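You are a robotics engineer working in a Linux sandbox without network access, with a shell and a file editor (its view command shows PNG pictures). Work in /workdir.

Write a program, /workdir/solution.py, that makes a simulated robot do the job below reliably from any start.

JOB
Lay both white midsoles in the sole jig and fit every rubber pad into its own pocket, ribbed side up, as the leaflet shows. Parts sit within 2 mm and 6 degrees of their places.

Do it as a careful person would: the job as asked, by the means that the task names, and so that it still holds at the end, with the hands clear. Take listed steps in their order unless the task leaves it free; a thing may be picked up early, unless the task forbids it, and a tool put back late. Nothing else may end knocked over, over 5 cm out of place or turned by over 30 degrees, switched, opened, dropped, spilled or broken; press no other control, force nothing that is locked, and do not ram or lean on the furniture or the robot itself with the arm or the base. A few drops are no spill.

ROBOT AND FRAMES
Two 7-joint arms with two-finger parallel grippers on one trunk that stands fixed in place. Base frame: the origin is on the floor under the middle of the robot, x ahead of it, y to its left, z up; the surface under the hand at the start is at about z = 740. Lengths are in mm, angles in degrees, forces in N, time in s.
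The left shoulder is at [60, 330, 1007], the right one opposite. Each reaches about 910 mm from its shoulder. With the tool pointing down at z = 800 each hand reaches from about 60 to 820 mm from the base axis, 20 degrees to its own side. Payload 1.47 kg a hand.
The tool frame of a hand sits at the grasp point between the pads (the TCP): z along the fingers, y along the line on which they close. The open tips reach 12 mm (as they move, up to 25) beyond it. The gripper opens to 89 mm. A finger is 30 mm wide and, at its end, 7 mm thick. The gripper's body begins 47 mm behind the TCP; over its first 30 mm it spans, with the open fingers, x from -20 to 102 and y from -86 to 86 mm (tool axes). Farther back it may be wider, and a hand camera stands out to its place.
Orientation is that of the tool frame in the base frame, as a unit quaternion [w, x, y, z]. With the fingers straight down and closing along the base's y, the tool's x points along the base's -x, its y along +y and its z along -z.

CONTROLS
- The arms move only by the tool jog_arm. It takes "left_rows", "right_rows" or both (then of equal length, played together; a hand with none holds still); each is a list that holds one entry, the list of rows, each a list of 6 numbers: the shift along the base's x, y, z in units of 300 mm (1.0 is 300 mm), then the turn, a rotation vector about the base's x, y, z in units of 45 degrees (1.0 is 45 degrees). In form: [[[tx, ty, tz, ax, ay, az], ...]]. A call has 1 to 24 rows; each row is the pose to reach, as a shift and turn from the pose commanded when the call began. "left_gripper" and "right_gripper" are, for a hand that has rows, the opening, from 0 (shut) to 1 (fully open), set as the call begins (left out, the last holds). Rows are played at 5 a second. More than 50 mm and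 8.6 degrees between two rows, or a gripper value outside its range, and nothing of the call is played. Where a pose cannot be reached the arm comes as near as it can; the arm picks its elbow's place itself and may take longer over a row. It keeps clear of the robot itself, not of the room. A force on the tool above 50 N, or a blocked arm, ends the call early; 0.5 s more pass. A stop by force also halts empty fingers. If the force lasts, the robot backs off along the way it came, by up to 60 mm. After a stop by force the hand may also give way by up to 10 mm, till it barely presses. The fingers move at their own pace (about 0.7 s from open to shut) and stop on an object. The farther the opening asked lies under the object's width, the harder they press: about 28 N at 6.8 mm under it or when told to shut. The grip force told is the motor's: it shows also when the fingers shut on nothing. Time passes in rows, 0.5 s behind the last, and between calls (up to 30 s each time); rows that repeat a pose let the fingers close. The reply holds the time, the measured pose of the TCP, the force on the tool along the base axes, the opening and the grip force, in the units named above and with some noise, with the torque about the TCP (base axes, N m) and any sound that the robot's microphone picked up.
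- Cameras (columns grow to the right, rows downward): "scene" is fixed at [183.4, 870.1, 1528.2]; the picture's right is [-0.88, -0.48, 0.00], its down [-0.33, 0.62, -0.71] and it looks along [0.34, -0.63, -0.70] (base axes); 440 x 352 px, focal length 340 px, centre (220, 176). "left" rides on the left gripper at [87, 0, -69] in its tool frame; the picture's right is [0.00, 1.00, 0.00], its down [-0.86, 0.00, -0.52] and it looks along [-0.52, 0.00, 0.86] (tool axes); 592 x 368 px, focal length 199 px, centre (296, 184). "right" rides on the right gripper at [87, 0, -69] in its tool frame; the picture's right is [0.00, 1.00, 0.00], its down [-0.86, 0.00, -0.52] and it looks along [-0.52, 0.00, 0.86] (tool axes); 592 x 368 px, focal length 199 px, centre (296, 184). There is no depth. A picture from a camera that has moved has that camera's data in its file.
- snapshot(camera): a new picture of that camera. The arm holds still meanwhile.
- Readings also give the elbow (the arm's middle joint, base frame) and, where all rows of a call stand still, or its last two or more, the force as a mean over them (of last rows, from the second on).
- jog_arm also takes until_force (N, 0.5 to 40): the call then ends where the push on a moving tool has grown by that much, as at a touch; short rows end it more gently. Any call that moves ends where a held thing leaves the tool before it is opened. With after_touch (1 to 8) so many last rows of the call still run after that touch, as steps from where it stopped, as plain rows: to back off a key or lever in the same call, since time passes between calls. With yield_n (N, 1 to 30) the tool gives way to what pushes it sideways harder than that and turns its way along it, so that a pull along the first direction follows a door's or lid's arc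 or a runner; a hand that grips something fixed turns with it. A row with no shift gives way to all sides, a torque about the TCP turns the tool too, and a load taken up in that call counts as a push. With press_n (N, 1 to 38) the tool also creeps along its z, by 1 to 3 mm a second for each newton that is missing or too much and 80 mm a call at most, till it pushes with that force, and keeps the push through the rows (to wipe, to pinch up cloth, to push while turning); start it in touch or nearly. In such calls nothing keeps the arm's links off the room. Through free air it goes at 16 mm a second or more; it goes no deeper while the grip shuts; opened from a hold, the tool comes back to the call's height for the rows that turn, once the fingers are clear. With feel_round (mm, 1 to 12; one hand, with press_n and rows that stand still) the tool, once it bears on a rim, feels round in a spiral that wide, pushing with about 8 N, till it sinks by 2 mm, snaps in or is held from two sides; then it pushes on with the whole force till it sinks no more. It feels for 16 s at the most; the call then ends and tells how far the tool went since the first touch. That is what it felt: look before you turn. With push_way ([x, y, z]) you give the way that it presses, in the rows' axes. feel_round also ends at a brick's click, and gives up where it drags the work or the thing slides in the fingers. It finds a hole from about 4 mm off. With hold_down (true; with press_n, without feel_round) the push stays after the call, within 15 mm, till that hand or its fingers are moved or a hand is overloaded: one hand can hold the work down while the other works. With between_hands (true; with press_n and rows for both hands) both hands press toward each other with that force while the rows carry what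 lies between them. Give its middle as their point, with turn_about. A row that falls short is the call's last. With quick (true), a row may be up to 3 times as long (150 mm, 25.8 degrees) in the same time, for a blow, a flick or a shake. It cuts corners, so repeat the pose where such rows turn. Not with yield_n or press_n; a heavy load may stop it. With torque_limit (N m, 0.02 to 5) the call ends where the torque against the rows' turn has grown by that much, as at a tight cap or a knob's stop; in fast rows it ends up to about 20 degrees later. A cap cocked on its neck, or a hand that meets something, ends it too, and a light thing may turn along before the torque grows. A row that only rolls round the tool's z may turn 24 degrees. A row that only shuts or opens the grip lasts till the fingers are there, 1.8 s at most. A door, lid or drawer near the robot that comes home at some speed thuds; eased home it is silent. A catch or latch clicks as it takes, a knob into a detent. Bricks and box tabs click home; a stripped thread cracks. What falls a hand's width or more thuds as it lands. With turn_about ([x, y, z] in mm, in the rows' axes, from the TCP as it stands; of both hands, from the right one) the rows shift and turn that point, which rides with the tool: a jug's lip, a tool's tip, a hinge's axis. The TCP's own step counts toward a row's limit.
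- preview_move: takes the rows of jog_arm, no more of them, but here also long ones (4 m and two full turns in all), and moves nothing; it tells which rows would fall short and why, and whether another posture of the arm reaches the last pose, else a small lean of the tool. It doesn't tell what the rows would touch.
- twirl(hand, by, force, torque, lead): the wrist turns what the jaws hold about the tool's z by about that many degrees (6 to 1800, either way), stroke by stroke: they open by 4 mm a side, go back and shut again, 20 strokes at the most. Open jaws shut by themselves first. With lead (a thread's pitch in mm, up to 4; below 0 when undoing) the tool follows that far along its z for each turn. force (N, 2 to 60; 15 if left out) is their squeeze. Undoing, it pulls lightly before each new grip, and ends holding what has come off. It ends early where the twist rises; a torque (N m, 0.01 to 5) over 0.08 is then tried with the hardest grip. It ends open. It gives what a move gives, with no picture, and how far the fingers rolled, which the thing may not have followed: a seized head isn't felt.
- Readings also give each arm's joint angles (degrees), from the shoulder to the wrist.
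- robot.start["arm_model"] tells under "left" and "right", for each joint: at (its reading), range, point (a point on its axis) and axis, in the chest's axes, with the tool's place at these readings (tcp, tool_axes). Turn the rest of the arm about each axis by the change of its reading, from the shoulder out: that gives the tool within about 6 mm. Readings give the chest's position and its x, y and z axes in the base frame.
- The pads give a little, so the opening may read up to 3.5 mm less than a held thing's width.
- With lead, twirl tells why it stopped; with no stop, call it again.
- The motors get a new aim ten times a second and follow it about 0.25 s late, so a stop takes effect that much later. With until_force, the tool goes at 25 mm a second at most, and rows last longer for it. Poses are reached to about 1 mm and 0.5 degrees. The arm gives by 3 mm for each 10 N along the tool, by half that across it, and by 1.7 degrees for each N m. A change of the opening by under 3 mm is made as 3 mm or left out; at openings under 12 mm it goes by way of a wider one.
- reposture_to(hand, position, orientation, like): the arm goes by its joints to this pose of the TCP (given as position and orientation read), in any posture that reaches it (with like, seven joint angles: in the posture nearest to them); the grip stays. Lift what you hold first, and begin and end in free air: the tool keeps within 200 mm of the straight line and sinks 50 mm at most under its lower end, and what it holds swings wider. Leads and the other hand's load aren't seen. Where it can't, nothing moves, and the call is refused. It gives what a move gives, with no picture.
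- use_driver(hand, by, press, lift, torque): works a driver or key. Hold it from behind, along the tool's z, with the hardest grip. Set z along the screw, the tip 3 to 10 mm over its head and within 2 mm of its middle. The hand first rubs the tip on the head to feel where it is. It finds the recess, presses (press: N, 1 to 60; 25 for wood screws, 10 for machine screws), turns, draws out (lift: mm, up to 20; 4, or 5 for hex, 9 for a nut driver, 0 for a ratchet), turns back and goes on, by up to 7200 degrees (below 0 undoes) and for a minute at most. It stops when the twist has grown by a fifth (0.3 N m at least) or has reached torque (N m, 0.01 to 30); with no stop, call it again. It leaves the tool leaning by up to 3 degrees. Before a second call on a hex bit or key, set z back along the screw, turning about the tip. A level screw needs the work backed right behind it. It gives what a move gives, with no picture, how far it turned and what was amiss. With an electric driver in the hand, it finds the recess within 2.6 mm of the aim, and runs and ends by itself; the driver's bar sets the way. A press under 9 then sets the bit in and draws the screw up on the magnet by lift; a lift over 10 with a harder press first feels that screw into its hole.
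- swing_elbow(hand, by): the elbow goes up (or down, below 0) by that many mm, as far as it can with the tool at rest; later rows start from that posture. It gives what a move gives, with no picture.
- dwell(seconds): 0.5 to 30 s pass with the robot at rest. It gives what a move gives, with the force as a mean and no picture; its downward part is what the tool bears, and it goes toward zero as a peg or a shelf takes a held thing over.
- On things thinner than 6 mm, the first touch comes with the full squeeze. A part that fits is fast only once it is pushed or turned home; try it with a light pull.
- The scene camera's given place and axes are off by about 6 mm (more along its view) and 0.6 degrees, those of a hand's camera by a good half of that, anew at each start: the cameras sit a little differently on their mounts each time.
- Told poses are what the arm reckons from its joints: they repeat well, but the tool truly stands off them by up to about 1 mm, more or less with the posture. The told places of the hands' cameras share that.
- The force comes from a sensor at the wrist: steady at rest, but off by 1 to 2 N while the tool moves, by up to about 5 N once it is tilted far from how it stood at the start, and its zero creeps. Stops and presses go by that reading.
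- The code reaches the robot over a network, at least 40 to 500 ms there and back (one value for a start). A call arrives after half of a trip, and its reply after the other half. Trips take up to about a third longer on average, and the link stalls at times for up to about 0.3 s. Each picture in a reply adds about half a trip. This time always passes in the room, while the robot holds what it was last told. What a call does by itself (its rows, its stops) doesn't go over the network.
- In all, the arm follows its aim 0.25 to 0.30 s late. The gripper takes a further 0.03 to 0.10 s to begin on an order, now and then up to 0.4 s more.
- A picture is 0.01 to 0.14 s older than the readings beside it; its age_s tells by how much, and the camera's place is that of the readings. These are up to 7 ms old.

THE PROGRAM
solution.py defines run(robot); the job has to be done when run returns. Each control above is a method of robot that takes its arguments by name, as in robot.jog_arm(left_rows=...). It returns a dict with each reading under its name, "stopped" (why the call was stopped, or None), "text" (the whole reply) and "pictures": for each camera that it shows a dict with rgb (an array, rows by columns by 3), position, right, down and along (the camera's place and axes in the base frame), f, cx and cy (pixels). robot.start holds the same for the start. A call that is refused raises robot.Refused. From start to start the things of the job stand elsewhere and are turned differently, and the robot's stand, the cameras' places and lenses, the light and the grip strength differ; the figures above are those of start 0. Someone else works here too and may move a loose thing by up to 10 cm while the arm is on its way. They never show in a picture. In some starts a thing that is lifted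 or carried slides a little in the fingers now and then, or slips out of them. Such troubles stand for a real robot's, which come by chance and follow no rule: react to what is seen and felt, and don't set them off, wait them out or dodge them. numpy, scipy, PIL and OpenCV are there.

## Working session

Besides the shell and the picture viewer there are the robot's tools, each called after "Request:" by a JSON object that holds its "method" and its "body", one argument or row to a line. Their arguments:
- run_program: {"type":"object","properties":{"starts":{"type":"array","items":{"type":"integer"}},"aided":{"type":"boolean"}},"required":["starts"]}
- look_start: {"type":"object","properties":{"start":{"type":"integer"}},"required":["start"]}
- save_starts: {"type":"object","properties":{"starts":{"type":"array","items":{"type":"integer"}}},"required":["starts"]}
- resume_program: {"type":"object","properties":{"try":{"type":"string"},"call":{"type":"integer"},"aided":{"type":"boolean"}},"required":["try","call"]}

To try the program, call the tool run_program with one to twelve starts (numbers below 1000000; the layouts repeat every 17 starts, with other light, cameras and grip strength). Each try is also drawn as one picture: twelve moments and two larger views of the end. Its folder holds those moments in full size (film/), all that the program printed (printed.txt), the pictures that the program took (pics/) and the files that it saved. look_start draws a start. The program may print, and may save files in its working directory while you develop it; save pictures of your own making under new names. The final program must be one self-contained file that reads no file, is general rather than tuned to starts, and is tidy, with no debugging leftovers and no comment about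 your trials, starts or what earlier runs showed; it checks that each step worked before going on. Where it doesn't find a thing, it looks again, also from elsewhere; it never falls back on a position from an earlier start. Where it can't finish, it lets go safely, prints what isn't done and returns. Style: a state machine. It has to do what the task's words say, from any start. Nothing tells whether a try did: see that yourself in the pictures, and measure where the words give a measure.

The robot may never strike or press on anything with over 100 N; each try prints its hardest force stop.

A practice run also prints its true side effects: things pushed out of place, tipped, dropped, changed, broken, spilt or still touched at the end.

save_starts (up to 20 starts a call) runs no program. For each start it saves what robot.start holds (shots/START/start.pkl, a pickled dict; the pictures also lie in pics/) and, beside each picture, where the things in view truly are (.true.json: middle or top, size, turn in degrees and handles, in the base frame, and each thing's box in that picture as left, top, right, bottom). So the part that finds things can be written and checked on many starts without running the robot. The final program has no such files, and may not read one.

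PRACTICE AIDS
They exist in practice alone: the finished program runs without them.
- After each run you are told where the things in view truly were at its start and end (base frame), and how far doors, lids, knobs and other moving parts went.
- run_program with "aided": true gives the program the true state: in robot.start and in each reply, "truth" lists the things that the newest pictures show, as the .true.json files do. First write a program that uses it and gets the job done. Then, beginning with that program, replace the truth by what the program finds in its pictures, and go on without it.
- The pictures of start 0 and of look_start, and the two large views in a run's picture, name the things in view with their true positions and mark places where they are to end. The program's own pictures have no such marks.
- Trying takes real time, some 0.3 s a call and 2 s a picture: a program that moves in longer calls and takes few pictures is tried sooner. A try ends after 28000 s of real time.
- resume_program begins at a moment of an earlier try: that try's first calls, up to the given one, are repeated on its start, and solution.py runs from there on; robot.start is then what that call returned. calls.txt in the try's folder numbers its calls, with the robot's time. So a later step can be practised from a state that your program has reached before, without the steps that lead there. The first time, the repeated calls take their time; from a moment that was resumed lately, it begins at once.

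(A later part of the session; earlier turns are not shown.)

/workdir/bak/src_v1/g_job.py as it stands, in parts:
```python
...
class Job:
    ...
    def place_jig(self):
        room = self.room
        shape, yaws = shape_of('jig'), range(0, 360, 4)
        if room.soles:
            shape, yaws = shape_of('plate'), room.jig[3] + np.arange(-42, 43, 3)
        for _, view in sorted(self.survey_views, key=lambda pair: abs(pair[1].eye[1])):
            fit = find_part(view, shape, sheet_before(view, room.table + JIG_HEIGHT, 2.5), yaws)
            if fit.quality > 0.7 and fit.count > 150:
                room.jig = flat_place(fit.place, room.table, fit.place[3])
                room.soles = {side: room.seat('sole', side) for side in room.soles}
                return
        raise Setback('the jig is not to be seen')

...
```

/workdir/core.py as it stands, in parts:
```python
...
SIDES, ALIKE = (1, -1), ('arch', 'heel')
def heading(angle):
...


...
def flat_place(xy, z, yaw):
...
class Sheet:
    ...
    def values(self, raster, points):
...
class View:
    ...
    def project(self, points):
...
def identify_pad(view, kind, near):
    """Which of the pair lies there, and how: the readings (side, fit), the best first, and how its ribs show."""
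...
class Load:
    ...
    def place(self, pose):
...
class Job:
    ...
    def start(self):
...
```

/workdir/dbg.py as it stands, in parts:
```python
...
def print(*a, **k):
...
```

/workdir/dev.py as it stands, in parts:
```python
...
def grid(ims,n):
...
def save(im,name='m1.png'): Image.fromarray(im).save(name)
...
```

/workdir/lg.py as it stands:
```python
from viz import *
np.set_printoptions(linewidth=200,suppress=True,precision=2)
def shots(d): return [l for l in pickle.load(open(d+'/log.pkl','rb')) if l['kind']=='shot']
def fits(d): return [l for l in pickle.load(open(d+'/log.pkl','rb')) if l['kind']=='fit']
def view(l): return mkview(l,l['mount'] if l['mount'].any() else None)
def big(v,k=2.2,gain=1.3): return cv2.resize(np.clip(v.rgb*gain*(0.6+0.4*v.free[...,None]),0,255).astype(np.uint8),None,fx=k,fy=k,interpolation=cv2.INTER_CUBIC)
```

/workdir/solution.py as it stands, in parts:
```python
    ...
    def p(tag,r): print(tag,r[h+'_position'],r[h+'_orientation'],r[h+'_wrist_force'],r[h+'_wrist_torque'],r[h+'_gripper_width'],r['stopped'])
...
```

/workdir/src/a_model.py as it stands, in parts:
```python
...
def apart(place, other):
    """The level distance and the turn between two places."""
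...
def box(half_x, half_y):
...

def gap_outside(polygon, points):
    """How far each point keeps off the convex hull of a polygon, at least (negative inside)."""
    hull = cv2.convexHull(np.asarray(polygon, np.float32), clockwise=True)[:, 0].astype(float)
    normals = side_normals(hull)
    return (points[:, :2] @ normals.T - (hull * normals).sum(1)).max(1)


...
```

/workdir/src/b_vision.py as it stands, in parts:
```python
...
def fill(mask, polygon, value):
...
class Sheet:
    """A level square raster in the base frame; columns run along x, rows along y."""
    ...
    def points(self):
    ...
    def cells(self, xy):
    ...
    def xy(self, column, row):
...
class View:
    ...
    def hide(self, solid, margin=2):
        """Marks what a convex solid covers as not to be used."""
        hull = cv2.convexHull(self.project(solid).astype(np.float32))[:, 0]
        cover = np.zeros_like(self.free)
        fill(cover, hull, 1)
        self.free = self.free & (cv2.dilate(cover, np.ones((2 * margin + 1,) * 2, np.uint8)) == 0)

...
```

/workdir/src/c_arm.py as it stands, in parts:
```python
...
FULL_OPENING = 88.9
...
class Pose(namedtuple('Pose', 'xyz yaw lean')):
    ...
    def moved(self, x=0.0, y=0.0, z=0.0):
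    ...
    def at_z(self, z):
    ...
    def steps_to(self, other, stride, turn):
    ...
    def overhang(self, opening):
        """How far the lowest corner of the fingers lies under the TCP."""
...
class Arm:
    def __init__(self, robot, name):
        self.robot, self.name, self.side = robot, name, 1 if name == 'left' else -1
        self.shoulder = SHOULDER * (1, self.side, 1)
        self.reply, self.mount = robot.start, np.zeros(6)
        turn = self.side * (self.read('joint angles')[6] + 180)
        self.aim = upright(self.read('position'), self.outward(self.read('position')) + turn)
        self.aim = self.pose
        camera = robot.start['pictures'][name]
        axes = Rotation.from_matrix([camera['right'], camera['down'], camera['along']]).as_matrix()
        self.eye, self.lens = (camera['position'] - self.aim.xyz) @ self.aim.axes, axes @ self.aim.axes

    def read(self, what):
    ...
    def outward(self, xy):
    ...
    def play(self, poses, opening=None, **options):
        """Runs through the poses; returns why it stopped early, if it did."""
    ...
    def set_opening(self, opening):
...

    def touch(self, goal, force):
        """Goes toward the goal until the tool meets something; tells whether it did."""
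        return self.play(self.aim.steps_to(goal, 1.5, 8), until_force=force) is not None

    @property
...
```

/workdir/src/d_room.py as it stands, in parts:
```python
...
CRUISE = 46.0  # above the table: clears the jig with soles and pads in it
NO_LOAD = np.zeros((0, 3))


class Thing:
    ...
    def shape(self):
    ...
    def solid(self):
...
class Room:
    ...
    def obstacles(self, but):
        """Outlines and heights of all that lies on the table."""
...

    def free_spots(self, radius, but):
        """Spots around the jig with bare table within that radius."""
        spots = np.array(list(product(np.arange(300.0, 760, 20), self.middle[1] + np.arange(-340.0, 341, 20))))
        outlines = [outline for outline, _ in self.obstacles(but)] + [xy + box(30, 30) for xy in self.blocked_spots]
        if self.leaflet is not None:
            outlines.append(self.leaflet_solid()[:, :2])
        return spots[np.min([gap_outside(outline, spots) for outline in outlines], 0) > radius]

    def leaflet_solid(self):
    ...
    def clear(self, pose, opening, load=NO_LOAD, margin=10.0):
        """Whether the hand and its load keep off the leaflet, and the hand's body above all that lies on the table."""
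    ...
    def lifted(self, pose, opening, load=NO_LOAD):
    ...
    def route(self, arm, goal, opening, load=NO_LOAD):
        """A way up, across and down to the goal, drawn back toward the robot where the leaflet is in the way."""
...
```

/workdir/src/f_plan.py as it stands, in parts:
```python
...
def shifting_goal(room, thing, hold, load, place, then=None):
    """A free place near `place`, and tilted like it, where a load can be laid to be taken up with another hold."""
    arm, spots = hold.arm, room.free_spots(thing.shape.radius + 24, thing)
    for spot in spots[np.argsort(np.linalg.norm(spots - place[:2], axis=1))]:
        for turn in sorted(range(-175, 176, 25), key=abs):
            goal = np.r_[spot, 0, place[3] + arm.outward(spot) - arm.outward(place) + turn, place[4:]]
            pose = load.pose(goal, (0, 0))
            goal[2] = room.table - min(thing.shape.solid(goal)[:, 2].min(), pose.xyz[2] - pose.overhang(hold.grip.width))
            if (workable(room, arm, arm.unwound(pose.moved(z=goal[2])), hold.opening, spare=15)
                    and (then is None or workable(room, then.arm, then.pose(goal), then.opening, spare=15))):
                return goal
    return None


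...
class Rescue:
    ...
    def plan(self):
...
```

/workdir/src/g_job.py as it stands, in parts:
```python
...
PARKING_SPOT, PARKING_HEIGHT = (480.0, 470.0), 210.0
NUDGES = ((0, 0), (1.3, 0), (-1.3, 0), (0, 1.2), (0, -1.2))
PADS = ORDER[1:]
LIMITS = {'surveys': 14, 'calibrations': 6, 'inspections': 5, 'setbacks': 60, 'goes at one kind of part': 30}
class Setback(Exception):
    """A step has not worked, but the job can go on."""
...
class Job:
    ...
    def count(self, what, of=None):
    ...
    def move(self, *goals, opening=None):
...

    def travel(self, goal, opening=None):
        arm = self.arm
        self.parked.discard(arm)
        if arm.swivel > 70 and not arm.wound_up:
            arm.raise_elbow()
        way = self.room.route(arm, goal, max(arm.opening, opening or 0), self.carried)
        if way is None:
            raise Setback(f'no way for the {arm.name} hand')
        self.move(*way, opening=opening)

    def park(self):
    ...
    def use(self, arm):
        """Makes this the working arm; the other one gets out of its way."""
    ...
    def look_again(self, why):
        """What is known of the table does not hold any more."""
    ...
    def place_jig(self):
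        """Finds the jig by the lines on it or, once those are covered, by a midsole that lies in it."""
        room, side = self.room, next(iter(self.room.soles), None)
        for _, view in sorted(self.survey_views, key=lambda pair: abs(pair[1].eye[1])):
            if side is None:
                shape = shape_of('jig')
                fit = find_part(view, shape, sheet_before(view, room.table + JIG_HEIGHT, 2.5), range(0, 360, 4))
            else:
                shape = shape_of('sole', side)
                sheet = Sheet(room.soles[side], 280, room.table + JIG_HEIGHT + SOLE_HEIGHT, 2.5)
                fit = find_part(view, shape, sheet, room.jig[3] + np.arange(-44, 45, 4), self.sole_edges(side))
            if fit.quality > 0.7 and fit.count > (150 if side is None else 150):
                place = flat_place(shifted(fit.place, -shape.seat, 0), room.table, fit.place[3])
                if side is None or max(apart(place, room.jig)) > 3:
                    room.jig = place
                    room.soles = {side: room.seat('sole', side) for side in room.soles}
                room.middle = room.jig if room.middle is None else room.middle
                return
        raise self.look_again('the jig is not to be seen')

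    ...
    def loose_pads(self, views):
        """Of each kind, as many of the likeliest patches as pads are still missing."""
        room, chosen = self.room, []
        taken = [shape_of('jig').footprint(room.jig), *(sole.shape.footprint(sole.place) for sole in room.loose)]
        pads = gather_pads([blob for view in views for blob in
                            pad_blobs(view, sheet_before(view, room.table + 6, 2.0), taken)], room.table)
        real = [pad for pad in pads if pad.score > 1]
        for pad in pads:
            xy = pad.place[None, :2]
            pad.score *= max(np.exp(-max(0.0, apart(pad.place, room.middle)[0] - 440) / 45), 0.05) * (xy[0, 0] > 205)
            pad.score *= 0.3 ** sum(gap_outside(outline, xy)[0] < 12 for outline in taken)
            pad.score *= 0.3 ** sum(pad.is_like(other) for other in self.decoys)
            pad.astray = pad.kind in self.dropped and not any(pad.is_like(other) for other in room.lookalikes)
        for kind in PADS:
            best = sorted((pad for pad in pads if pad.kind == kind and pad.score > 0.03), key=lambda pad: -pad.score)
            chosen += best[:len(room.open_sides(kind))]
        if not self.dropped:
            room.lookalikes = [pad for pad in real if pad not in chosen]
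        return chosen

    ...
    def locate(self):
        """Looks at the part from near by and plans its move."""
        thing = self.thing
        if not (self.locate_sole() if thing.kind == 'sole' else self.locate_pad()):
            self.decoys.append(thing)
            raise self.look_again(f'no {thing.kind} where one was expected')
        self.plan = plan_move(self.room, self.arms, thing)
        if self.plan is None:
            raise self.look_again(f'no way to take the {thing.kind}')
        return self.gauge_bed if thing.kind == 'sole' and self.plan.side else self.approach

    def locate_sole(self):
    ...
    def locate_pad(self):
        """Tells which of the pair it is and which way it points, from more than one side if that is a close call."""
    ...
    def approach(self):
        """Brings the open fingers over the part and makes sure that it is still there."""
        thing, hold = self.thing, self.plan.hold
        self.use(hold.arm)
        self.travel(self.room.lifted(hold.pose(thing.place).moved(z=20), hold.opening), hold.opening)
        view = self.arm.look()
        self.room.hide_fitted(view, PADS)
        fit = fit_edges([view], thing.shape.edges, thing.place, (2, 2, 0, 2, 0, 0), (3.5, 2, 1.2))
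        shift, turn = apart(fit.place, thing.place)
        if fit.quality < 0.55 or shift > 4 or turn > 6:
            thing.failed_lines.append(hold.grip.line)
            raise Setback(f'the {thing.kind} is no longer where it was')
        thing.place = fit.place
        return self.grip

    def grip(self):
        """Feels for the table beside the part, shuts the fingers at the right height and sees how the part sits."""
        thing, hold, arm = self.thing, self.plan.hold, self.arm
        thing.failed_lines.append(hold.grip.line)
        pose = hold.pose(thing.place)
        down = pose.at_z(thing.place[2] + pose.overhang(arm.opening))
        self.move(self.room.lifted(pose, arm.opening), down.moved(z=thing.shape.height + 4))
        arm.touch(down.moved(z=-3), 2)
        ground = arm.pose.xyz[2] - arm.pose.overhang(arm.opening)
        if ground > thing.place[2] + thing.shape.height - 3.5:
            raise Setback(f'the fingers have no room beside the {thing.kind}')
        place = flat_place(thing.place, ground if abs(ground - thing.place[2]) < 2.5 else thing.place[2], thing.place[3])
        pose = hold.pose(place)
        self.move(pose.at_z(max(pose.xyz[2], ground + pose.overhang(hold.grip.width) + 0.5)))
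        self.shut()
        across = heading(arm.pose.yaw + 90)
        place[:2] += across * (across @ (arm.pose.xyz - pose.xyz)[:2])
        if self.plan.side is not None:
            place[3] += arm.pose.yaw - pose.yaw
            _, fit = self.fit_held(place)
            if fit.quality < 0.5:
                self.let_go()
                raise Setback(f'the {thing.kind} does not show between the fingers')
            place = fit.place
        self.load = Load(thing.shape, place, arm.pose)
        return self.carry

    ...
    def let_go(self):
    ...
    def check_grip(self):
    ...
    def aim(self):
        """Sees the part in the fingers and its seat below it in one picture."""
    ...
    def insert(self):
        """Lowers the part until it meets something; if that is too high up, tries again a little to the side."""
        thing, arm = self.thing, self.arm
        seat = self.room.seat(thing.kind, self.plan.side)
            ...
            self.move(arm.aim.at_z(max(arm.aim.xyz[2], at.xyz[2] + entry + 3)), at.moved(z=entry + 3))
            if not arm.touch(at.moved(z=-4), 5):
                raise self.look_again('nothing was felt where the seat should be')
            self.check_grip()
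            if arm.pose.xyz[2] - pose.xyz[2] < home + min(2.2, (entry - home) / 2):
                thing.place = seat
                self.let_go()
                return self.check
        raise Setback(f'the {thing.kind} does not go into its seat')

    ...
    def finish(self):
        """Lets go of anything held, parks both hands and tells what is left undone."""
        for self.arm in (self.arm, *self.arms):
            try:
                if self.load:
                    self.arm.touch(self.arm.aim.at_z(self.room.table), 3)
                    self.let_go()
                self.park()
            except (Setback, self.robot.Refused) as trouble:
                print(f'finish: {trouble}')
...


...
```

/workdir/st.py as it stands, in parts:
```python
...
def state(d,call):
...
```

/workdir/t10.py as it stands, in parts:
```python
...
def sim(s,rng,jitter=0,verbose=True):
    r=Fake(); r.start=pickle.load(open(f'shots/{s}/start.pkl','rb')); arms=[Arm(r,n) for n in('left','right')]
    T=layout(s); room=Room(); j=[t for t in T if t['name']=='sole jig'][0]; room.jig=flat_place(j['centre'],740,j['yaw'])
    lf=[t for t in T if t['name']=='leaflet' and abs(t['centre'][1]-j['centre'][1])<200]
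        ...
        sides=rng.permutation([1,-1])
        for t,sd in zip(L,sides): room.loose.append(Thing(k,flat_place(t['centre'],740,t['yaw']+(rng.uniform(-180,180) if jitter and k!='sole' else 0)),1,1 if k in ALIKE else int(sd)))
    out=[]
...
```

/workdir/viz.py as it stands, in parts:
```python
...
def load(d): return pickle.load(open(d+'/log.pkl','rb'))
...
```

Request:
{"method": "resume_program", "body": {
  "try": "018_start9",
  "call": 263,
  "aided": true
}}

```text
start 9: the program ran to its end; ended at 527 s after 5 calls; force stops 0; side effects: midsole0 is still touched; sole inner0 is still touched; picture: runs/020_start9/film.png
truly, at the start (base frame, mm): sole jig middle [590.0, -40.0, 753.0], turned -90.0 degrees; midsole middle [500.0, 165.0, 749.0], turned -89.0 degrees; heel pad middle [382.0, -54.0, 745.0], turned 137.0 degrees; arch plate middle [751.0, 392.0, 745.0], turned 56.0 degrees; inner ball pad middle [620.0, -305.0, 745.0], turned 174.0 degrees; outer ball pad middle [449.0, 308.0, 745.0], turned 49.0 degrees; flex pad middle [537.0, -397.0, 745.0], turned 38.0 degrees; toe pad middle [522.0, 274.0, 745.0], turned 104.0 degrees; midsole middle [586.0, -222.0, 749.0], turned -89.0 degrees; heel pad middle [920.0, -377.0, 745.0], turned 115.0 degrees; arch plate middle [433.0, -241.0, 745.0], turned -78.0 degrees; inner ball pad middle [640.0, 267.0, 745.0], turned -155.0 degrees; outer ball pad middle [801.0, -308.0, 745.0], turned -163.0 degrees; flex pad middle [381.0, 58.0, 745.0], turned 136.0 degrees; toe pad middle [407.0, -171.0, 745.0], turned -64.0 degrees
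truly, at the end (base frame, mm): sole jig middle [590.0, -40.0, 753.0], turned -90.0 degrees; midsole middle [593.0, 14.0, 761.0], turned -90.0 degrees; heel pad middle [516.0, -96.0, 770.0], turned -90.0 degrees; arch plate middle [574.0, 20.0, 770.0], turned -89.0 degrees; inner ball pad middle [631.0, -3.0, 770.0], turned -90.0 degrees; outer ball pad middle [622.0, 34.0, 770.0], turned -90.0 degrees; flex pad middle [537.0, -397.0, 745.0], turned 38.0 degrees; toe pad middle [522.0, 274.0, 745.0], turned 104.0 degrees; midsole middle [592.0, -94.0, 761.0], turned -90.0 degrees; heel pad middle [517.0, 15.0, 770.0], turned -90.0 degrees; arch plate middle [573.0, -99.0, 770.0], turned -90.0 degrees; inner ball pad middle [640.0, 267.0, 745.0], turned -155.0 degrees; outer ball pad middle [621.0, -113.0, 770.0], turned -89.0 degrees; flex pad middle [381.0, 58.0, 745.0], turned 136.0 degrees; toe pad middle [407.0, -171.0, 745.0], turned -64.0 degrees; heel lift middle [500.0, 478.0, 743.0], turned -88.0 degrees
start [629.2, -2.0, 803.2] [0.001, 0.614, 0.79, -0.002] [0.2, 0.0, 0.0] [0.01, 0.02, 0.01] 26.1 None
5 [629.8, -2.1, 798.0] [0.001, 0.614, 0.79, -0.002] [0.1, -0.2, 0.5] [-0.03, 0.03, 0.01] 26.1 stopped in row 7 (right hand): the force on the tool changed by as much as was asked; the commanded pose now lies on the row's line, as far along as the tool got
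    t: 520.3 left_position: [479.3, 470.1, 949.7] left_orientation: [-0.002, 0.79, -0.614, 0.002] left_wrist_force: [0.4, 0.0, -0.4] left_wrist_torque: [0.01, 0.07, 0.01] left_gripper_width: 69.9 left_gripper_force: 0.1 left_joint angles: [-35.1, -4.5, 16.3, 124.8, 1.5, 59.2, -95.4] left_elbow: [91.0, 3
8 [629.5, -1.7, 794.3] [0.002, 0.614, 0.789, 0.0] [-2.3, -1.6, 6.1] [-0.03, 0.04, 0.04] 26.1 None
    t: 522.0 left_position: [479.1, 470.1, 949.8] left_orientation: [-0.002, 0.79, -0.614, 0.002] left_wrist_force: [0.2, 0.2, -0.3] left_wrist_torque: [-0.02, 0.04, 0.01] left_gripper_width: 69.9 left_gripper_force: 0.1 left_joint angles: [-35.1, -4.5, 16.3, 124.8, 1.5, 59.2, -95.4] left_elbow: [91.0, 
12 [629.7, -1.8, 794.3] [0.002, 0.613, 0.79, 0.002] [0.1, -0.2, 0.6] [-0.02, 0.01, 0.02] 26.1 stopped in row 6 (right hand): the force on the tool changed by as much as was asked; the commanded pose now lies on the row's line, as far along as the tool got
    t: 524.1 left_position: [479.3, 470.1, 949.7] left_orientation: [-0.002, 0.79, -0.614, 0.002] left_wrist_force: [0.3, 0.0, -0.2] left_wrist_torque: [0.02, 0.05, 0.02] left_gripper_width: 69.9 left_gripper_force: 0.0 left_joint angles: [-35.1, -4.5, 16.3, 124.8, 1.5, 59.2, -95.4] left_elbow: [91.0, 3
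18 [629.9, -1.9, 794.1] [0.003, 0.612, 0.791, 0.002] [-6.2, -4.4, 15.7] [0.06, 0.15, 0.09] 26.1 None
    t: 526.3 left_position: [478.9, 470.0, 950.0] left_orientation: [-0.002, 0.79, -0.614, 0.002] left_wrist_force: [0.4, -0.2, 0.0] left_wrist_torque: [0.03, 0.07, 0.02] left_gripper_width: 69.9 left_gripper_force: 0.1 left_joint angles: [-35.1, -4.5, 16.3, 124.8, 1.5, 59.2, -95.4] left_elbow: [91.0, 3
```

```bash
cd /workdir && grep -n -B6 -A12 "no heel where" runs/018_start9/full.txt | grep -v "^.*     fit" | cut -c1-200; grep -v "^     " runs/018_start9/full.txt | grep -n "approach heel" | cut -c1-200
```

```text
113-     truth heel pad off [0.7, -0.4, 0.4] tilt 0 z [765.0, 775.0]
116-heel -1 is in
117-[151 t=296] choose 
118-[151 t=296] locate 
119:locate: no heel where one was expected
120-[154 t=303] recover 
121-[155 t=305] choose 
122-[155 t=305] survey 
123-[172 t=336] calibrate 
124-[172 t=336] take_stock 
125-[172 t=336] choose table 739.57 jig [590.3, -40.6, 739.6, 269.9] leaflet [772.5, 24.5, 739.6, -88.0] [('heel', 0.5, [918.0, -379.0]), ('outer', 2.7, [799.0, -305.0]), ('outer', 2.0, [452.0, 310.0]
126-[172 t=336] locate 
127-[175 t=357] approach heel 1 at [920.2, -378.4, 739.6, 114.7, 0.0, -0.0] right line 168 w 44.6 flip 0 pitch -45 depth 8.0 -> None [740.0, -379.9, 739.6, 113.7, 0.0, -0.0]
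129-[177 t=361] grip 
130-     touch [903.8, -383.5, 764.7] f [0.4, 0.1, 0.4] w 56.7 
131-[181 t=369] carry 
47:[131 t=259] approach heel 1 at [382.0, -54.3, 739.6, 137.1, 0.0, -0.0] right line 90 w 45.5 flip 0 pitch 0 depth 4.5 -> -1 [517.3, -95.8, 764.6, 269.6, 0.0, 0.0]
64:[175 t=357] approach heel 1 at [920.2, -378.4, 739.6, 114.7, 0.0, -0.0] right line 168 w 44.6 flip 0 pitch -45 depth 8.0 -> None [740.0, -379.9, 739.6, 113.7, 0.0, -0.0]
70:[190 t=389] approach heel 1 at [740.4, -380.4, 739.6, 113.3, 0.0, 0.0] right line 90 w 45.5 flip 0 pitch 0 depth 4.5 -> 1 [517.9, 15.2, 764.6, 270.0, 0.0, 0.0]
```

```bash
cd /workdir && cat > t32.py <<'E'
from st import *
ims=[]
for c in (152,173):
    room,arms,arm,th,l=state('018_start9',c); v=view(l); print(l['call'],l['hand'],th.place,arm.aim)
    rd,ribs=identify_pad(v,'heel',th.place); print(ribs,[(s,f.place[[0,1,3]],round(f.quality,2),f.count,round(f.misfit,2)) for s,f in rd])
    im=big(v,1.3); p=v.project(th.place[:3]+(0,0,10))*1.3; cv2.circle(im,(int(p[0]),int(p[1])),5,(255,0,0),1); ims.append(im)
dev.save(dev.grid(ims,2))
E
python t32.py | cut -c1-260
```

```text
154 left [586.17 477.45 739.57   0.     0.     0.  ] Pose(xyz=array([567.9, 542.7, 808.8]), yaw=np.float64(105.84775936628765), lean=array([0.07, 0.09]))
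0.011508134706672698 [(1, array([ 622.88,  464.49, -110.9 ]), 0.07, 380, 0.59), (1, array([593.63, 480.51,  73.43]), 0.16, 429, 0.94)]
175 right [ 917.97 -378.67  739.57    0.      0.      0.  ] Pose(xyz=array([ 877. , -410.2,  820.1]), yaw=np.float64(-153.43026703019564), lean=array([31.79, -1.8 ]))
0.143403392136332 [(1, array([ 920.23, -378.38,  114.69]), 0.96, 429, 0.07), (1, array([ 920.61, -375.52,  -65.66]), 0.58, 429, 0.53)]
```

View /workdir/m1.png

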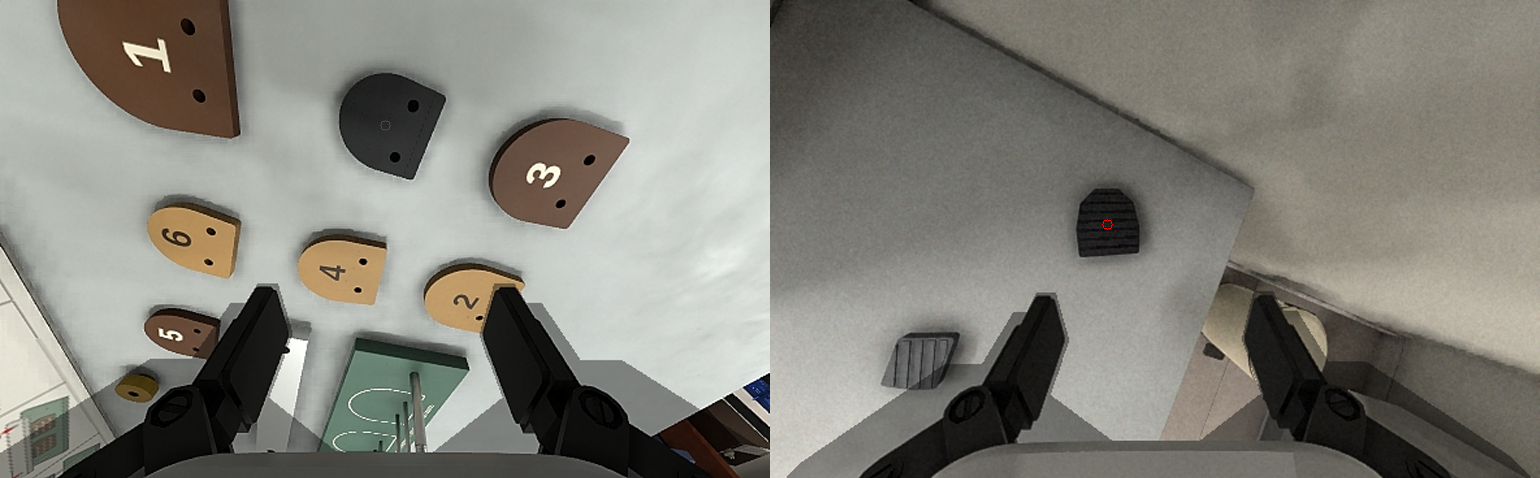

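```bash
cd /workdir && cat > t33.py <<'E'
import json,glob,pickle,collections,numpy as np
S=collections.defaultdict(list)
for s in range(17):
    seen={}
    for c in ['scene','left','right']:
        for t in json.load(open(f'shots/{s}/pics/000_{c}.true.json'))['things']: seen[(t['name'],tuple(t['centre']))]=t
    for d in glob.glob(f'runs/01[0158]_start{s}'):
        try: L=pickle.load(open(d+'/log.pkl','rb'))
        except: continue
        for t in (L['things'] if isinstance(L,dict) else [t for l in L[:9] if l['kind']=='shot' for t in l['truth'] or []]): seen[(t['name'],tuple(t['centre']))]=t
    j=[t for t in seen.values() if t['name']=='sole jig'][0]['centre']
    for t in seen.values(): S[t['name']].append((t['centre'][0],t['centre'][1]-j[1],t['centre'][1],t['foot_top_z'][1]-740,*t['size'][:2]))
for k,v in S.items():
    v=np.array(v); print(f'{k:24s}',len(v),'x',v[:,0].min(),v[:,0].max(),'dy',v[:,1].min(),v[:,1].max(),'y',v[:,2].min(),v[:,2].max(),'top',v[:,3].max(),'size',v[:,4:].max(0))
E
python t33.py | cut -c1-200
```

```text
sole jig                 17 x 590.0 640.0 dy 0.0 0.0 y -40.0 160.0 top 26.0 size [230. 250.]
midsole                  34 x 324.0 678.0 dy -216.0 239.0 y -234.0 399.0 top 18.0 size [ 80. 210.]
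heel pad                 34 x 382.0 920.0 dy -403.0 422.0 y -425.0 476.0 top 10.0 size [43. 46.]
arch plate               34 x 342.0 878.0 dy -336.0 432.0 y -364.0 514.0 top 10.0 size [31. 44.]
inner ball pad           34 x 360.0 903.0 dy -391.0 435.0 y -366.0 589.0 top 10.0 size [33. 35.]
outer ball pad           34 x 317.0 864.0 dy -392.0 430.0 y -382.0 590.0 top 10.0 size [31. 34.]
flex pad                 34 x 322.0 872.0 dy -391.0 457.0 y -429.0 522.0 top 10.0 size [68. 32.]
toe pad                  34 x 306.0 893.0 dy -377.0 441.0 y -404.0 601.0 top 10.0 size [55. 31.]
leaflet                  17 x 840.0 924.0 dy -53.0 95.0 y -40.0 182.0 top 265.0 size [420. 193.]
heel lift                31 x 500.0 737.0 dy 498.0 610.0 y 478.0 678.0 top 7.0 size [57. 62.]
rubber top piece         3 x 586.0 636.0 dy 518.0 518.0 y 478.0 578.0 top 6.0 size [42. 44.]
```

View /workdir/start0/pics/000_scene.png

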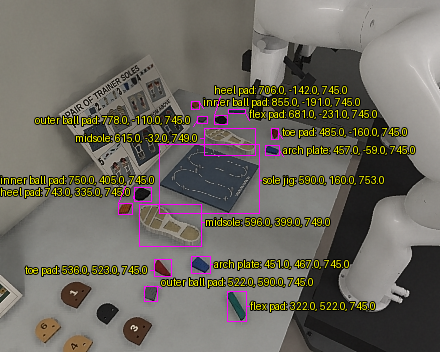

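```bash
cd /workdir && python - <<'E'
import pickle,json
for s in range(17):
    r=pickle.load(open(f'shots/{s}/start.pkl','rb')); T=json.load(open(f'shots/{s}/pics/000_scene.true.json'))['things']
    print(s,r['left_position'],r['right_position'],r['pictures']['scene']['position'],[t['centre'] for t in T if t['name']=='sole jig'])
E
```

```text
0 [420.4, 193.6, 1087.4] [431.4, -168.1, 1028.8] [ 183.4  870.1 1528.2] [[590.0, 160.0, 753.0]]
1 [437.4, 152.0, 1053.5] [409.6, -215.7, 1084.0] [   51.3 -1108.8  2073.6] [[590.0, 10.0, 753.0]]
2 [485.1, 224.0, 1007.0] [412.7, -209.2, 1082.3] [ 185.2  351.4 2196.1] [[590.0, 110.0, 753.0]]
3 [426.7, 246.6, 1016.2] [445.8, -124.9, 1040.6] [  86.3  867.3 1431.4] [[590.0, 160.0, 753.0]]
4 [443.3, 133.9, 1015.8] [474.7, -355.5, 1007.5] [ 437.8  783.2 1418.1] [[590.0, -40.0, 753.0]]
5 [387.1, 58.3, 1072.9] [450.4, -368.1, 1017.4] [ 211.1 -726.  1961.6] [[590.0, -40.0, 753.0]]
6 [422.3, 189.4, 1062.6] [376.0, -109.1, 1077.3] [-136.2  977.7 1527.3] [[627.0, 130.0, 753.0]]
7 [447.9, 117.9, 1037.6] [411.4, -211.7, 1083.4] [ 202.7 1035.6 1663.9] [[590.0, 10.0, 753.0]]
8 [439.9, 143.1, 993.0] [437.4, -151.3, 1014.1] [ 368.9  708.2 1606.3] [[640.0, 60.0, 753.0]]
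9 [450.0, 107.4, 1003.1] [400.5, -232.0, 1084.2] [  166.6 -1041.4  1644.7] [[590.0, -40.0, 753.0]]
10 [436.3, 155.1, 1000.6] [404.4, -225.4, 1086.9] [ 367.4 -561.3 1573.6] [[590.0, 60.0, 753.0]]
11 [458.4, 64.7, 998.3] [392.8, -297.0, 1087.3] [ 326.  -826.9 1387. ] [[590.0, -40.0, 753.0]]
12 [514.5, 83.9, 1030.4] [473.1, -372.7, 1071.8] [ 1.0000e-01 -6.0320e+02  1.4132e+03] [[590.0, 10.0, 753.0]]
13 [438.2, 148.3, 1016.2] [569.3, -291.0, 983.3] [ 162.7  669.5 1470.6] [[640.0, 10.0, 753.0]]
14 [445.0, 126.6, 1024.3] [548.7, -345.7, 1017.7] [ 170.1 1100.4 1662.4] [[590.0, 60.0, 753.0]]
15 [450.6, 105.1, 984.3] [533.2, -271.7, 978.0] [ 183.9 1170.7 1642.1] [[590.0, 60.0, 753.0]]
16 [441.7, 137.5, 1048.3] [487.1, -251.5, 994.4] [ 271.  1135.2 1689. ] [[590.0, 60.0, 753.0]]
```

```bash
cd /workdir && python - <<'E'
import re
def sub(path,a,b,n=1):
    s=open(path).read(); assert s.count(a)>=1,(path,a); assert n!=1 or s.count(a)==1,(path,a,s.count(a)); open(path,'w').write(s.replace(a,b))
D,F,G,C='src/d_room.py','src/f_plan.py','src/g_job.py','src/c_arm.py'
sub(D,'''    def free_spots(self, radius, but):
        """Spots around the jig with bare table within that radius."""
        spots = np.array(list(product(np.arange(300.0, 760, 20), self.middle[1] + np.arange(-340.0, 341, 20))))
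        outlines = [outline for outline, _ in self.obstacles(but)] + [xy + box(30, 30) for xy in self.blocked_spots]
        if self.leaflet is not None:
            outlines.append(self.leaflet_solid()[:, :2])
        return spots[np.min([gap_outside(outline, spots) for outline in outlines], 0) > radius]
''','''    def bare_table(self, but):
        """A sheet over the work area, and for each of its cells how far the bare table reaches around it."""
        middle = np.array([WORK_AREA_X, self.middle[1]])
        sheet = Sheet(middle, max(WORK_AREA) + 10, self.table, 2.0)
        outlines = [outline for outline, _ in self.obstacles(but)] + [xy + box(30, 30) for xy in self.blocked_spots]
        if self.leaflet is not None:
            outlines.append(self.leaflet_solid()[:, :2])
        bare = np.zeros((sheet.size,) * 2, np.uint8)
        fill(bare, sheet.cells(middle + box(*WORK_AREA)), 1)
        for outline in outlines:
            fill(bare, sheet.cells(hull_of(outline)), 0)
        return sheet, cv2.distanceTransform(bare, cv2.DIST_L2, 5) * sheet.cell
''')
sub(D,'''NO_LOAD = np.zeros((0, 3))
''','''WORK_AREA_X, WORK_AREA = 520.0, (295.0, 410.0)  # the middle and half the size of where parts may be laid down
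NO_LOAD = np.zeros((0, 3))
''')
sub('src/a_model.py','''def gap_outside(polygon, points):
    """How far each point keeps off the convex hull of a polygon, at least (negative inside)."""
    hull = cv2.convexHull(np.asarray(polygon, np.float32), clockwise=True)[:, 0].astype(float)
''','''def hull_of(points):
    return cv2.convexHull(np.asarray(points, np.float32), clockwise=True)[:, 0].astype(float)


def gap_outside(polygon, points):
    """How far each point keeps off the convex hull of a polygon, at least (negative inside)."""
    hull = hull_of(polygon)
''')
sub('src/b_vision.py','''        hull = cv2.convexHull(self.project(solid).astype(np.float32))[:, 0]
        cover = np.zeros_like(self.free)
        fill(cover, hull, 1)
''','''        cover = np.zeros_like(self.free)
        fill(cover, hull_of(self.project(solid)), 1)
''')
sub(F,'''    arm, spots = hold.arm, room.free_spots(thing.shape.radius + 24, thing)
    for spot in spots[np.argsort(np.linalg.norm(spots - place[:2], axis=1))]:
        for turn in sorted(range(-175, 176, 25), key=abs):
            goal = np.r_[spot, 0, place[3] + arm.outward(spot) - arm.outward(place) + turn, place[4:]]
            pose = load.pose(goal, (0, 0))
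            goal[2] = room.table - min(thing.shape.solid(goal)[:, 2].min(), pose.xyz[2] - pose.overhang(hold.grip.width))
''','''    arm, shape = hold.arm, thing.shape
    sheet, bare = room.bare_table(thing)
    spots = sheet.points()[::10, ::10, :2][bare[::10, ::10] > min(shape.radius, 36) + 24]
    for spot in spots[np.argsort(np.linalg.norm(spots - place[:2], axis=1))]:
        for turn in sorted(range(-175, 176, 25), key=abs):
            goal = np.r_[spot, 0, place[3] + arm.outward(spot) - arm.outward(place) + turn, place[4:]]
            if sheet.values(bare, shape.solid(goal)).min() < 21:
                continue
            pose = load.pose(goal, (0, 0))
            goal[2] = room.table - min(shape.solid(goal)[:, 2].min(), pose.xyz[2] - pose.overhang(hold.grip.width))
''')
sub(C,'''        self.aim = self.pose
        camera =''','''        self.aim = self.home = self.pose
        camera =''')
sub(C,'''    def touch(self, goal, force):
        """Goes toward the goal until the tool meets something; tells whether it did."""
        return self.play(self.aim.steps_to(goal, 1.5, 8), until_force=force) is not None
''','''    def touch(self, goal, force):
        """Goes toward the goal until the tool meets something; tells whether it did."""
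        return self.play(self.aim.steps_to(goal, 1.5, 8), until_force=force) is not None
''')
sub(G,'''        way = self.room.route(arm, goal, max(arm.opening, opening or 0), self.carried)
        if way is None:
            raise Setback(f'no way for the {arm.name} hand')
        self.move(*way, opening=opening)
''','''        way = self.room.route(arm, goal, arm.opening if opening is None else opening, self.carried)
        if way is not None:
            self.move(*way, opening=opening)
        elif opening is not None:
            self.travel(goal)
            arm.set_opening(opening)
        else:
            raise Setback(f'no way for the {arm.name} hand')
''')
sub(G,'''    def travel(self, goal, opening=None):
''','''    def travel(self, goal, opening=None):
        """Takes the hand to a pose. The fingers move on the way or, if they have no room for that, at its end."""
''')
sub(G,'''        thing = self.thing
        if not (self.locate_sole() if thing.kind == 'sole' else self.locate_pad()):
            self.decoys.append(thing)
            raise self.look_again(f'no {thing.kind} where one was expected')
''','''        thing, before = self.thing, self.thing.place
        if not (self.locate_sole() if thing.kind == 'sole' else self.locate_pad()):
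            self.decoys.append(thing)
            raise self.look_again(f'no {thing.kind} where one was expected')
        if apart(thing.place, before)[0] > 12:
            thing.failed_lines.clear()
''')
sub(G,'''        thing, hold = self.thing, self.plan.hold
        self.use(hold.arm)
        self.travel(self.room.lifted(hold.pose(thing.place).moved(z=20)''','''        thing, hold = self.thing, self.plan.hold
        thing.failed_lines.append(hold.grip.line)
        self.use(hold.arm)
        self.travel(self.room.lifted(hold.pose(thing.place).moved(z=20)''')
sub(G,'''            thing.failed_lines.append(hold.grip.line)
            raise Setback(f'the {thing.kind} is no longer''','''            raise Setback(f'the {thing.kind} is no longer''')
sub(G,'''        thing, hold, arm = self.thing, self.plan.hold, self.arm
        thing.failed_lines.append(hold.grip.line)
''','''        thing, hold, arm = self.thing, self.plan.hold, self.arm
''')
sub(G,'''        """Lowers the part until it meets something; if that is too high up, tries again a little to the side."""''',
'''        """Lowers the part until it meets something. If that is too high up, pushes harder, then tries to the side."""''')
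sub(G,'''            if not arm.touch(at.moved(z=-4), 5):
                raise self.look_again('nothing was felt where the seat should be')
            self.check_grip()
            if arm.pose.xyz[2] - pose.xyz[2] < home + min(2.2, (entry - home) / 2):
                thing.place = seat
                self.let_go()
                return self.check
''','''            for force in PUSHES[:1 if thing.kind == 'sole' else 2]:
                arm.touch(at.moved(z=home - 7), force)
                self.check_grip()
                short = arm.pose.xyz[2] - pose.xyz[2] - home
                if short < -4:
                    raise self.look_again('nothing was felt where the seat should be')
                if short < min(2.2, (entry - home) / 2):
                    thing.place = seat
                    self.let_go()
                    return self.check
''')
sub(G,'''NUDGES = ((0, 0), (1.3, 0), (-1.3, 0), (0, 1.2), (0, -1.2))
''','''NUDGES, PUSHES = ((0, 0), (1.3, 0), (-1.3, 0), (0, 1.2), (0, -1.2)), (5, 11)
''')
sub(G,"fit.count > (150 if side is None else 150)","fit.count > 150")
sub(G,'''            xy = pad.place[None, :2]
            pad.score *= max(np.exp(-max(0.0, apart(pad.place, room.middle)[0] - 440) / 45), 0.05) * (xy[0, 0] > 205)
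''','''            xy, away = pad.place[None, :2], apart(pad.place, room.middle)[0]
            pad.score *= np.clip(np.exp((440 - away) / 45), 0.05, 1) * (xy[0, 0] > 205 and away < 620)
''')
sub(G,'''        """Lets go of anything held, parks both hands and tells what is left undone."""
        for self.arm in (self.arm, *self.arms):
            try:
                if self.load:
                    self.arm.touch(self.arm.aim.at_z(self.room.table), 3)
                    self.let_go()
                self.park()
''','''        """Lets go of anything held, takes the hands back to where they began and tells what is left undone."""
        for self.arm in sorted(self.arms, key=lambda arm: arm is not self.arm):
            try:
                if self.load:
                    self.arm.touch(self.arm.aim.at_z(self.room.table), 3)
                    self.let_go()
                self.park()
                self.travel(self.arm.home, FULL_OPENING)
''')
E
python build.py dbg.py && python t10.py 0 q 2>&1 | cut -c1-250 | head -30
```

```text
Traceback (most recent call last):
  File "/workdir/t10.py", line 48, in <module>
    t0=time.time(); room,out=sim(s,np.random.default_rng(s+int(sys.argv[1])),int(sys.argv[1]),len(sys.argv)<3); print(s,room.jig[[0,1,3]],len(room.fitted),round(time.time()-t0),'; '.join(out))
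                             ~~~^^^^^^^^^^^^^^^^^^^^^^^^^^^^^^^^^^^^^^^^^^^^^^^^^^^^^^^^^^^^^^^^^^^^^^^^^^^^^^
  File "/workdir/t10.py", line 27, in sim
    p=plan_move(room,arms,th)
  File "/workdir/core.py", line 1232, in plan_move
    options = seatings(room, arms, thing)
  File "/workdir/core.py", line 1193, in seatings
    seat = room.seat(thing.kind, side)
  File "/workdir/core.py", line 679, in seat
    return shifted(self.soles[side], shape_of(kind, side).seat, SOLE_HEIGHT - POCKET_DEPTH)
                   ~~~~~~~~~~^^^^^^
KeyError: -1
```

```bash
cd /workdir && python - <<'E'
s=open('t10.py').read()
s=s.replace("room.jig=flat_place(j['centre'],740,j['yaw'])","room.jig=room.middle=flat_place(j['centre'],740,j['yaw'])").replace(",1,1 if k in ALIKE else int(sd)))",",1 if k in ALIKE else int(sd)))")
s=s.replace("    out=[]\n","""    out=[]
    if jitter>=100:
        for th in room.loose:
            sheet,bare=room.bare_table(th)
            for _ in range(30):
                p=th.place.copy(); p[:2]+=rng.uniform(30,100)*heading(rng.uniform(0,360)); pts=th.shape.solid(p)
                ob=[o for o,_ in room.obstacles(th)]+[room.leaflet_solid()[:,:2]]
                pts=np.vstack([pts[:,:2],(pts[:,:2]+p[:2])/2])
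                if min(gap_outside(o,pts).min() for o in ob)>8 and pts[:,0].min()>200 and pts[:,0].max()<970 and pts[:,1].min()>room.jig[1]-440: th.place=p; break
""",1)
open('t10.py','w').write(s)
E
(python t10.py 0 q > o0.txt 2>&1 &  python t10.py 100 q > o1.txt 2>&1; wait); cut -c1-250 o0.txt o1.txt
```

```text
0 [590. 160. -90.] 14 9 
1 [590.  10. -90.] 14 5 
2 [590. 110. -90.] 14 5 
3 [590. 160. -90.] 14 5 
4 [590. -40. -90.] 14 10 
5 [590. -40. -90.] 14 6 
6 [ 627.  130. -174.] 14 5 
7 [590.  10. -90.] 14 7 
8 [640.  60. -90.] 14 9 
9 [590. -40. -90.] 14 7 
10 [590.  60. -90.] 14 9 
11 [590. -40. -90.] 14 8 
12 [590.  10. -90.] 14 7 
13 [640.  10. -90.] 14 12 
14 [590.  60. -90.] 14 10 
15 [590.  60. -90.] 14 3 
16 [590.  60. -90.] 14 5 
0 [590. 160. -90.] 14 10 
1 [590.  10. -90.] 13 9 toe@[ 960. -363.] NOPLAN
2 [590. 110. -90.] 14 5 
3 [590. 160. -90.] 14 5 
4 [590. -40. -90.] 14 11 
5 [590. -40. -90.] 14 10 
6 [ 627.  130. -174.] 13 7 flex@[917. 386.] NOPLAN
7 [590.  10. -90.] 13 7 outer@[ 837. -225.] NOPLAN
8 [640.  60. -90.] 14 10 
9 [590. -40. -90.] 14 8 
10 [590.  60. -90.] 14 5 
11 [590. -40. -90.] 13 8 inner@[814. 195.] NOPLAN
12 [590.  10. -90.] 14 13 
13 [640.  10. -90.] 13 17 inner@[ 870. -207.] NOPLAN
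14 [590.  60. -90.] 14 6 
15 [590.  60. -90.] 14 6 
16 [590.  60. -90.] 13 6 toe@[839. 349.] NOPLAN
```

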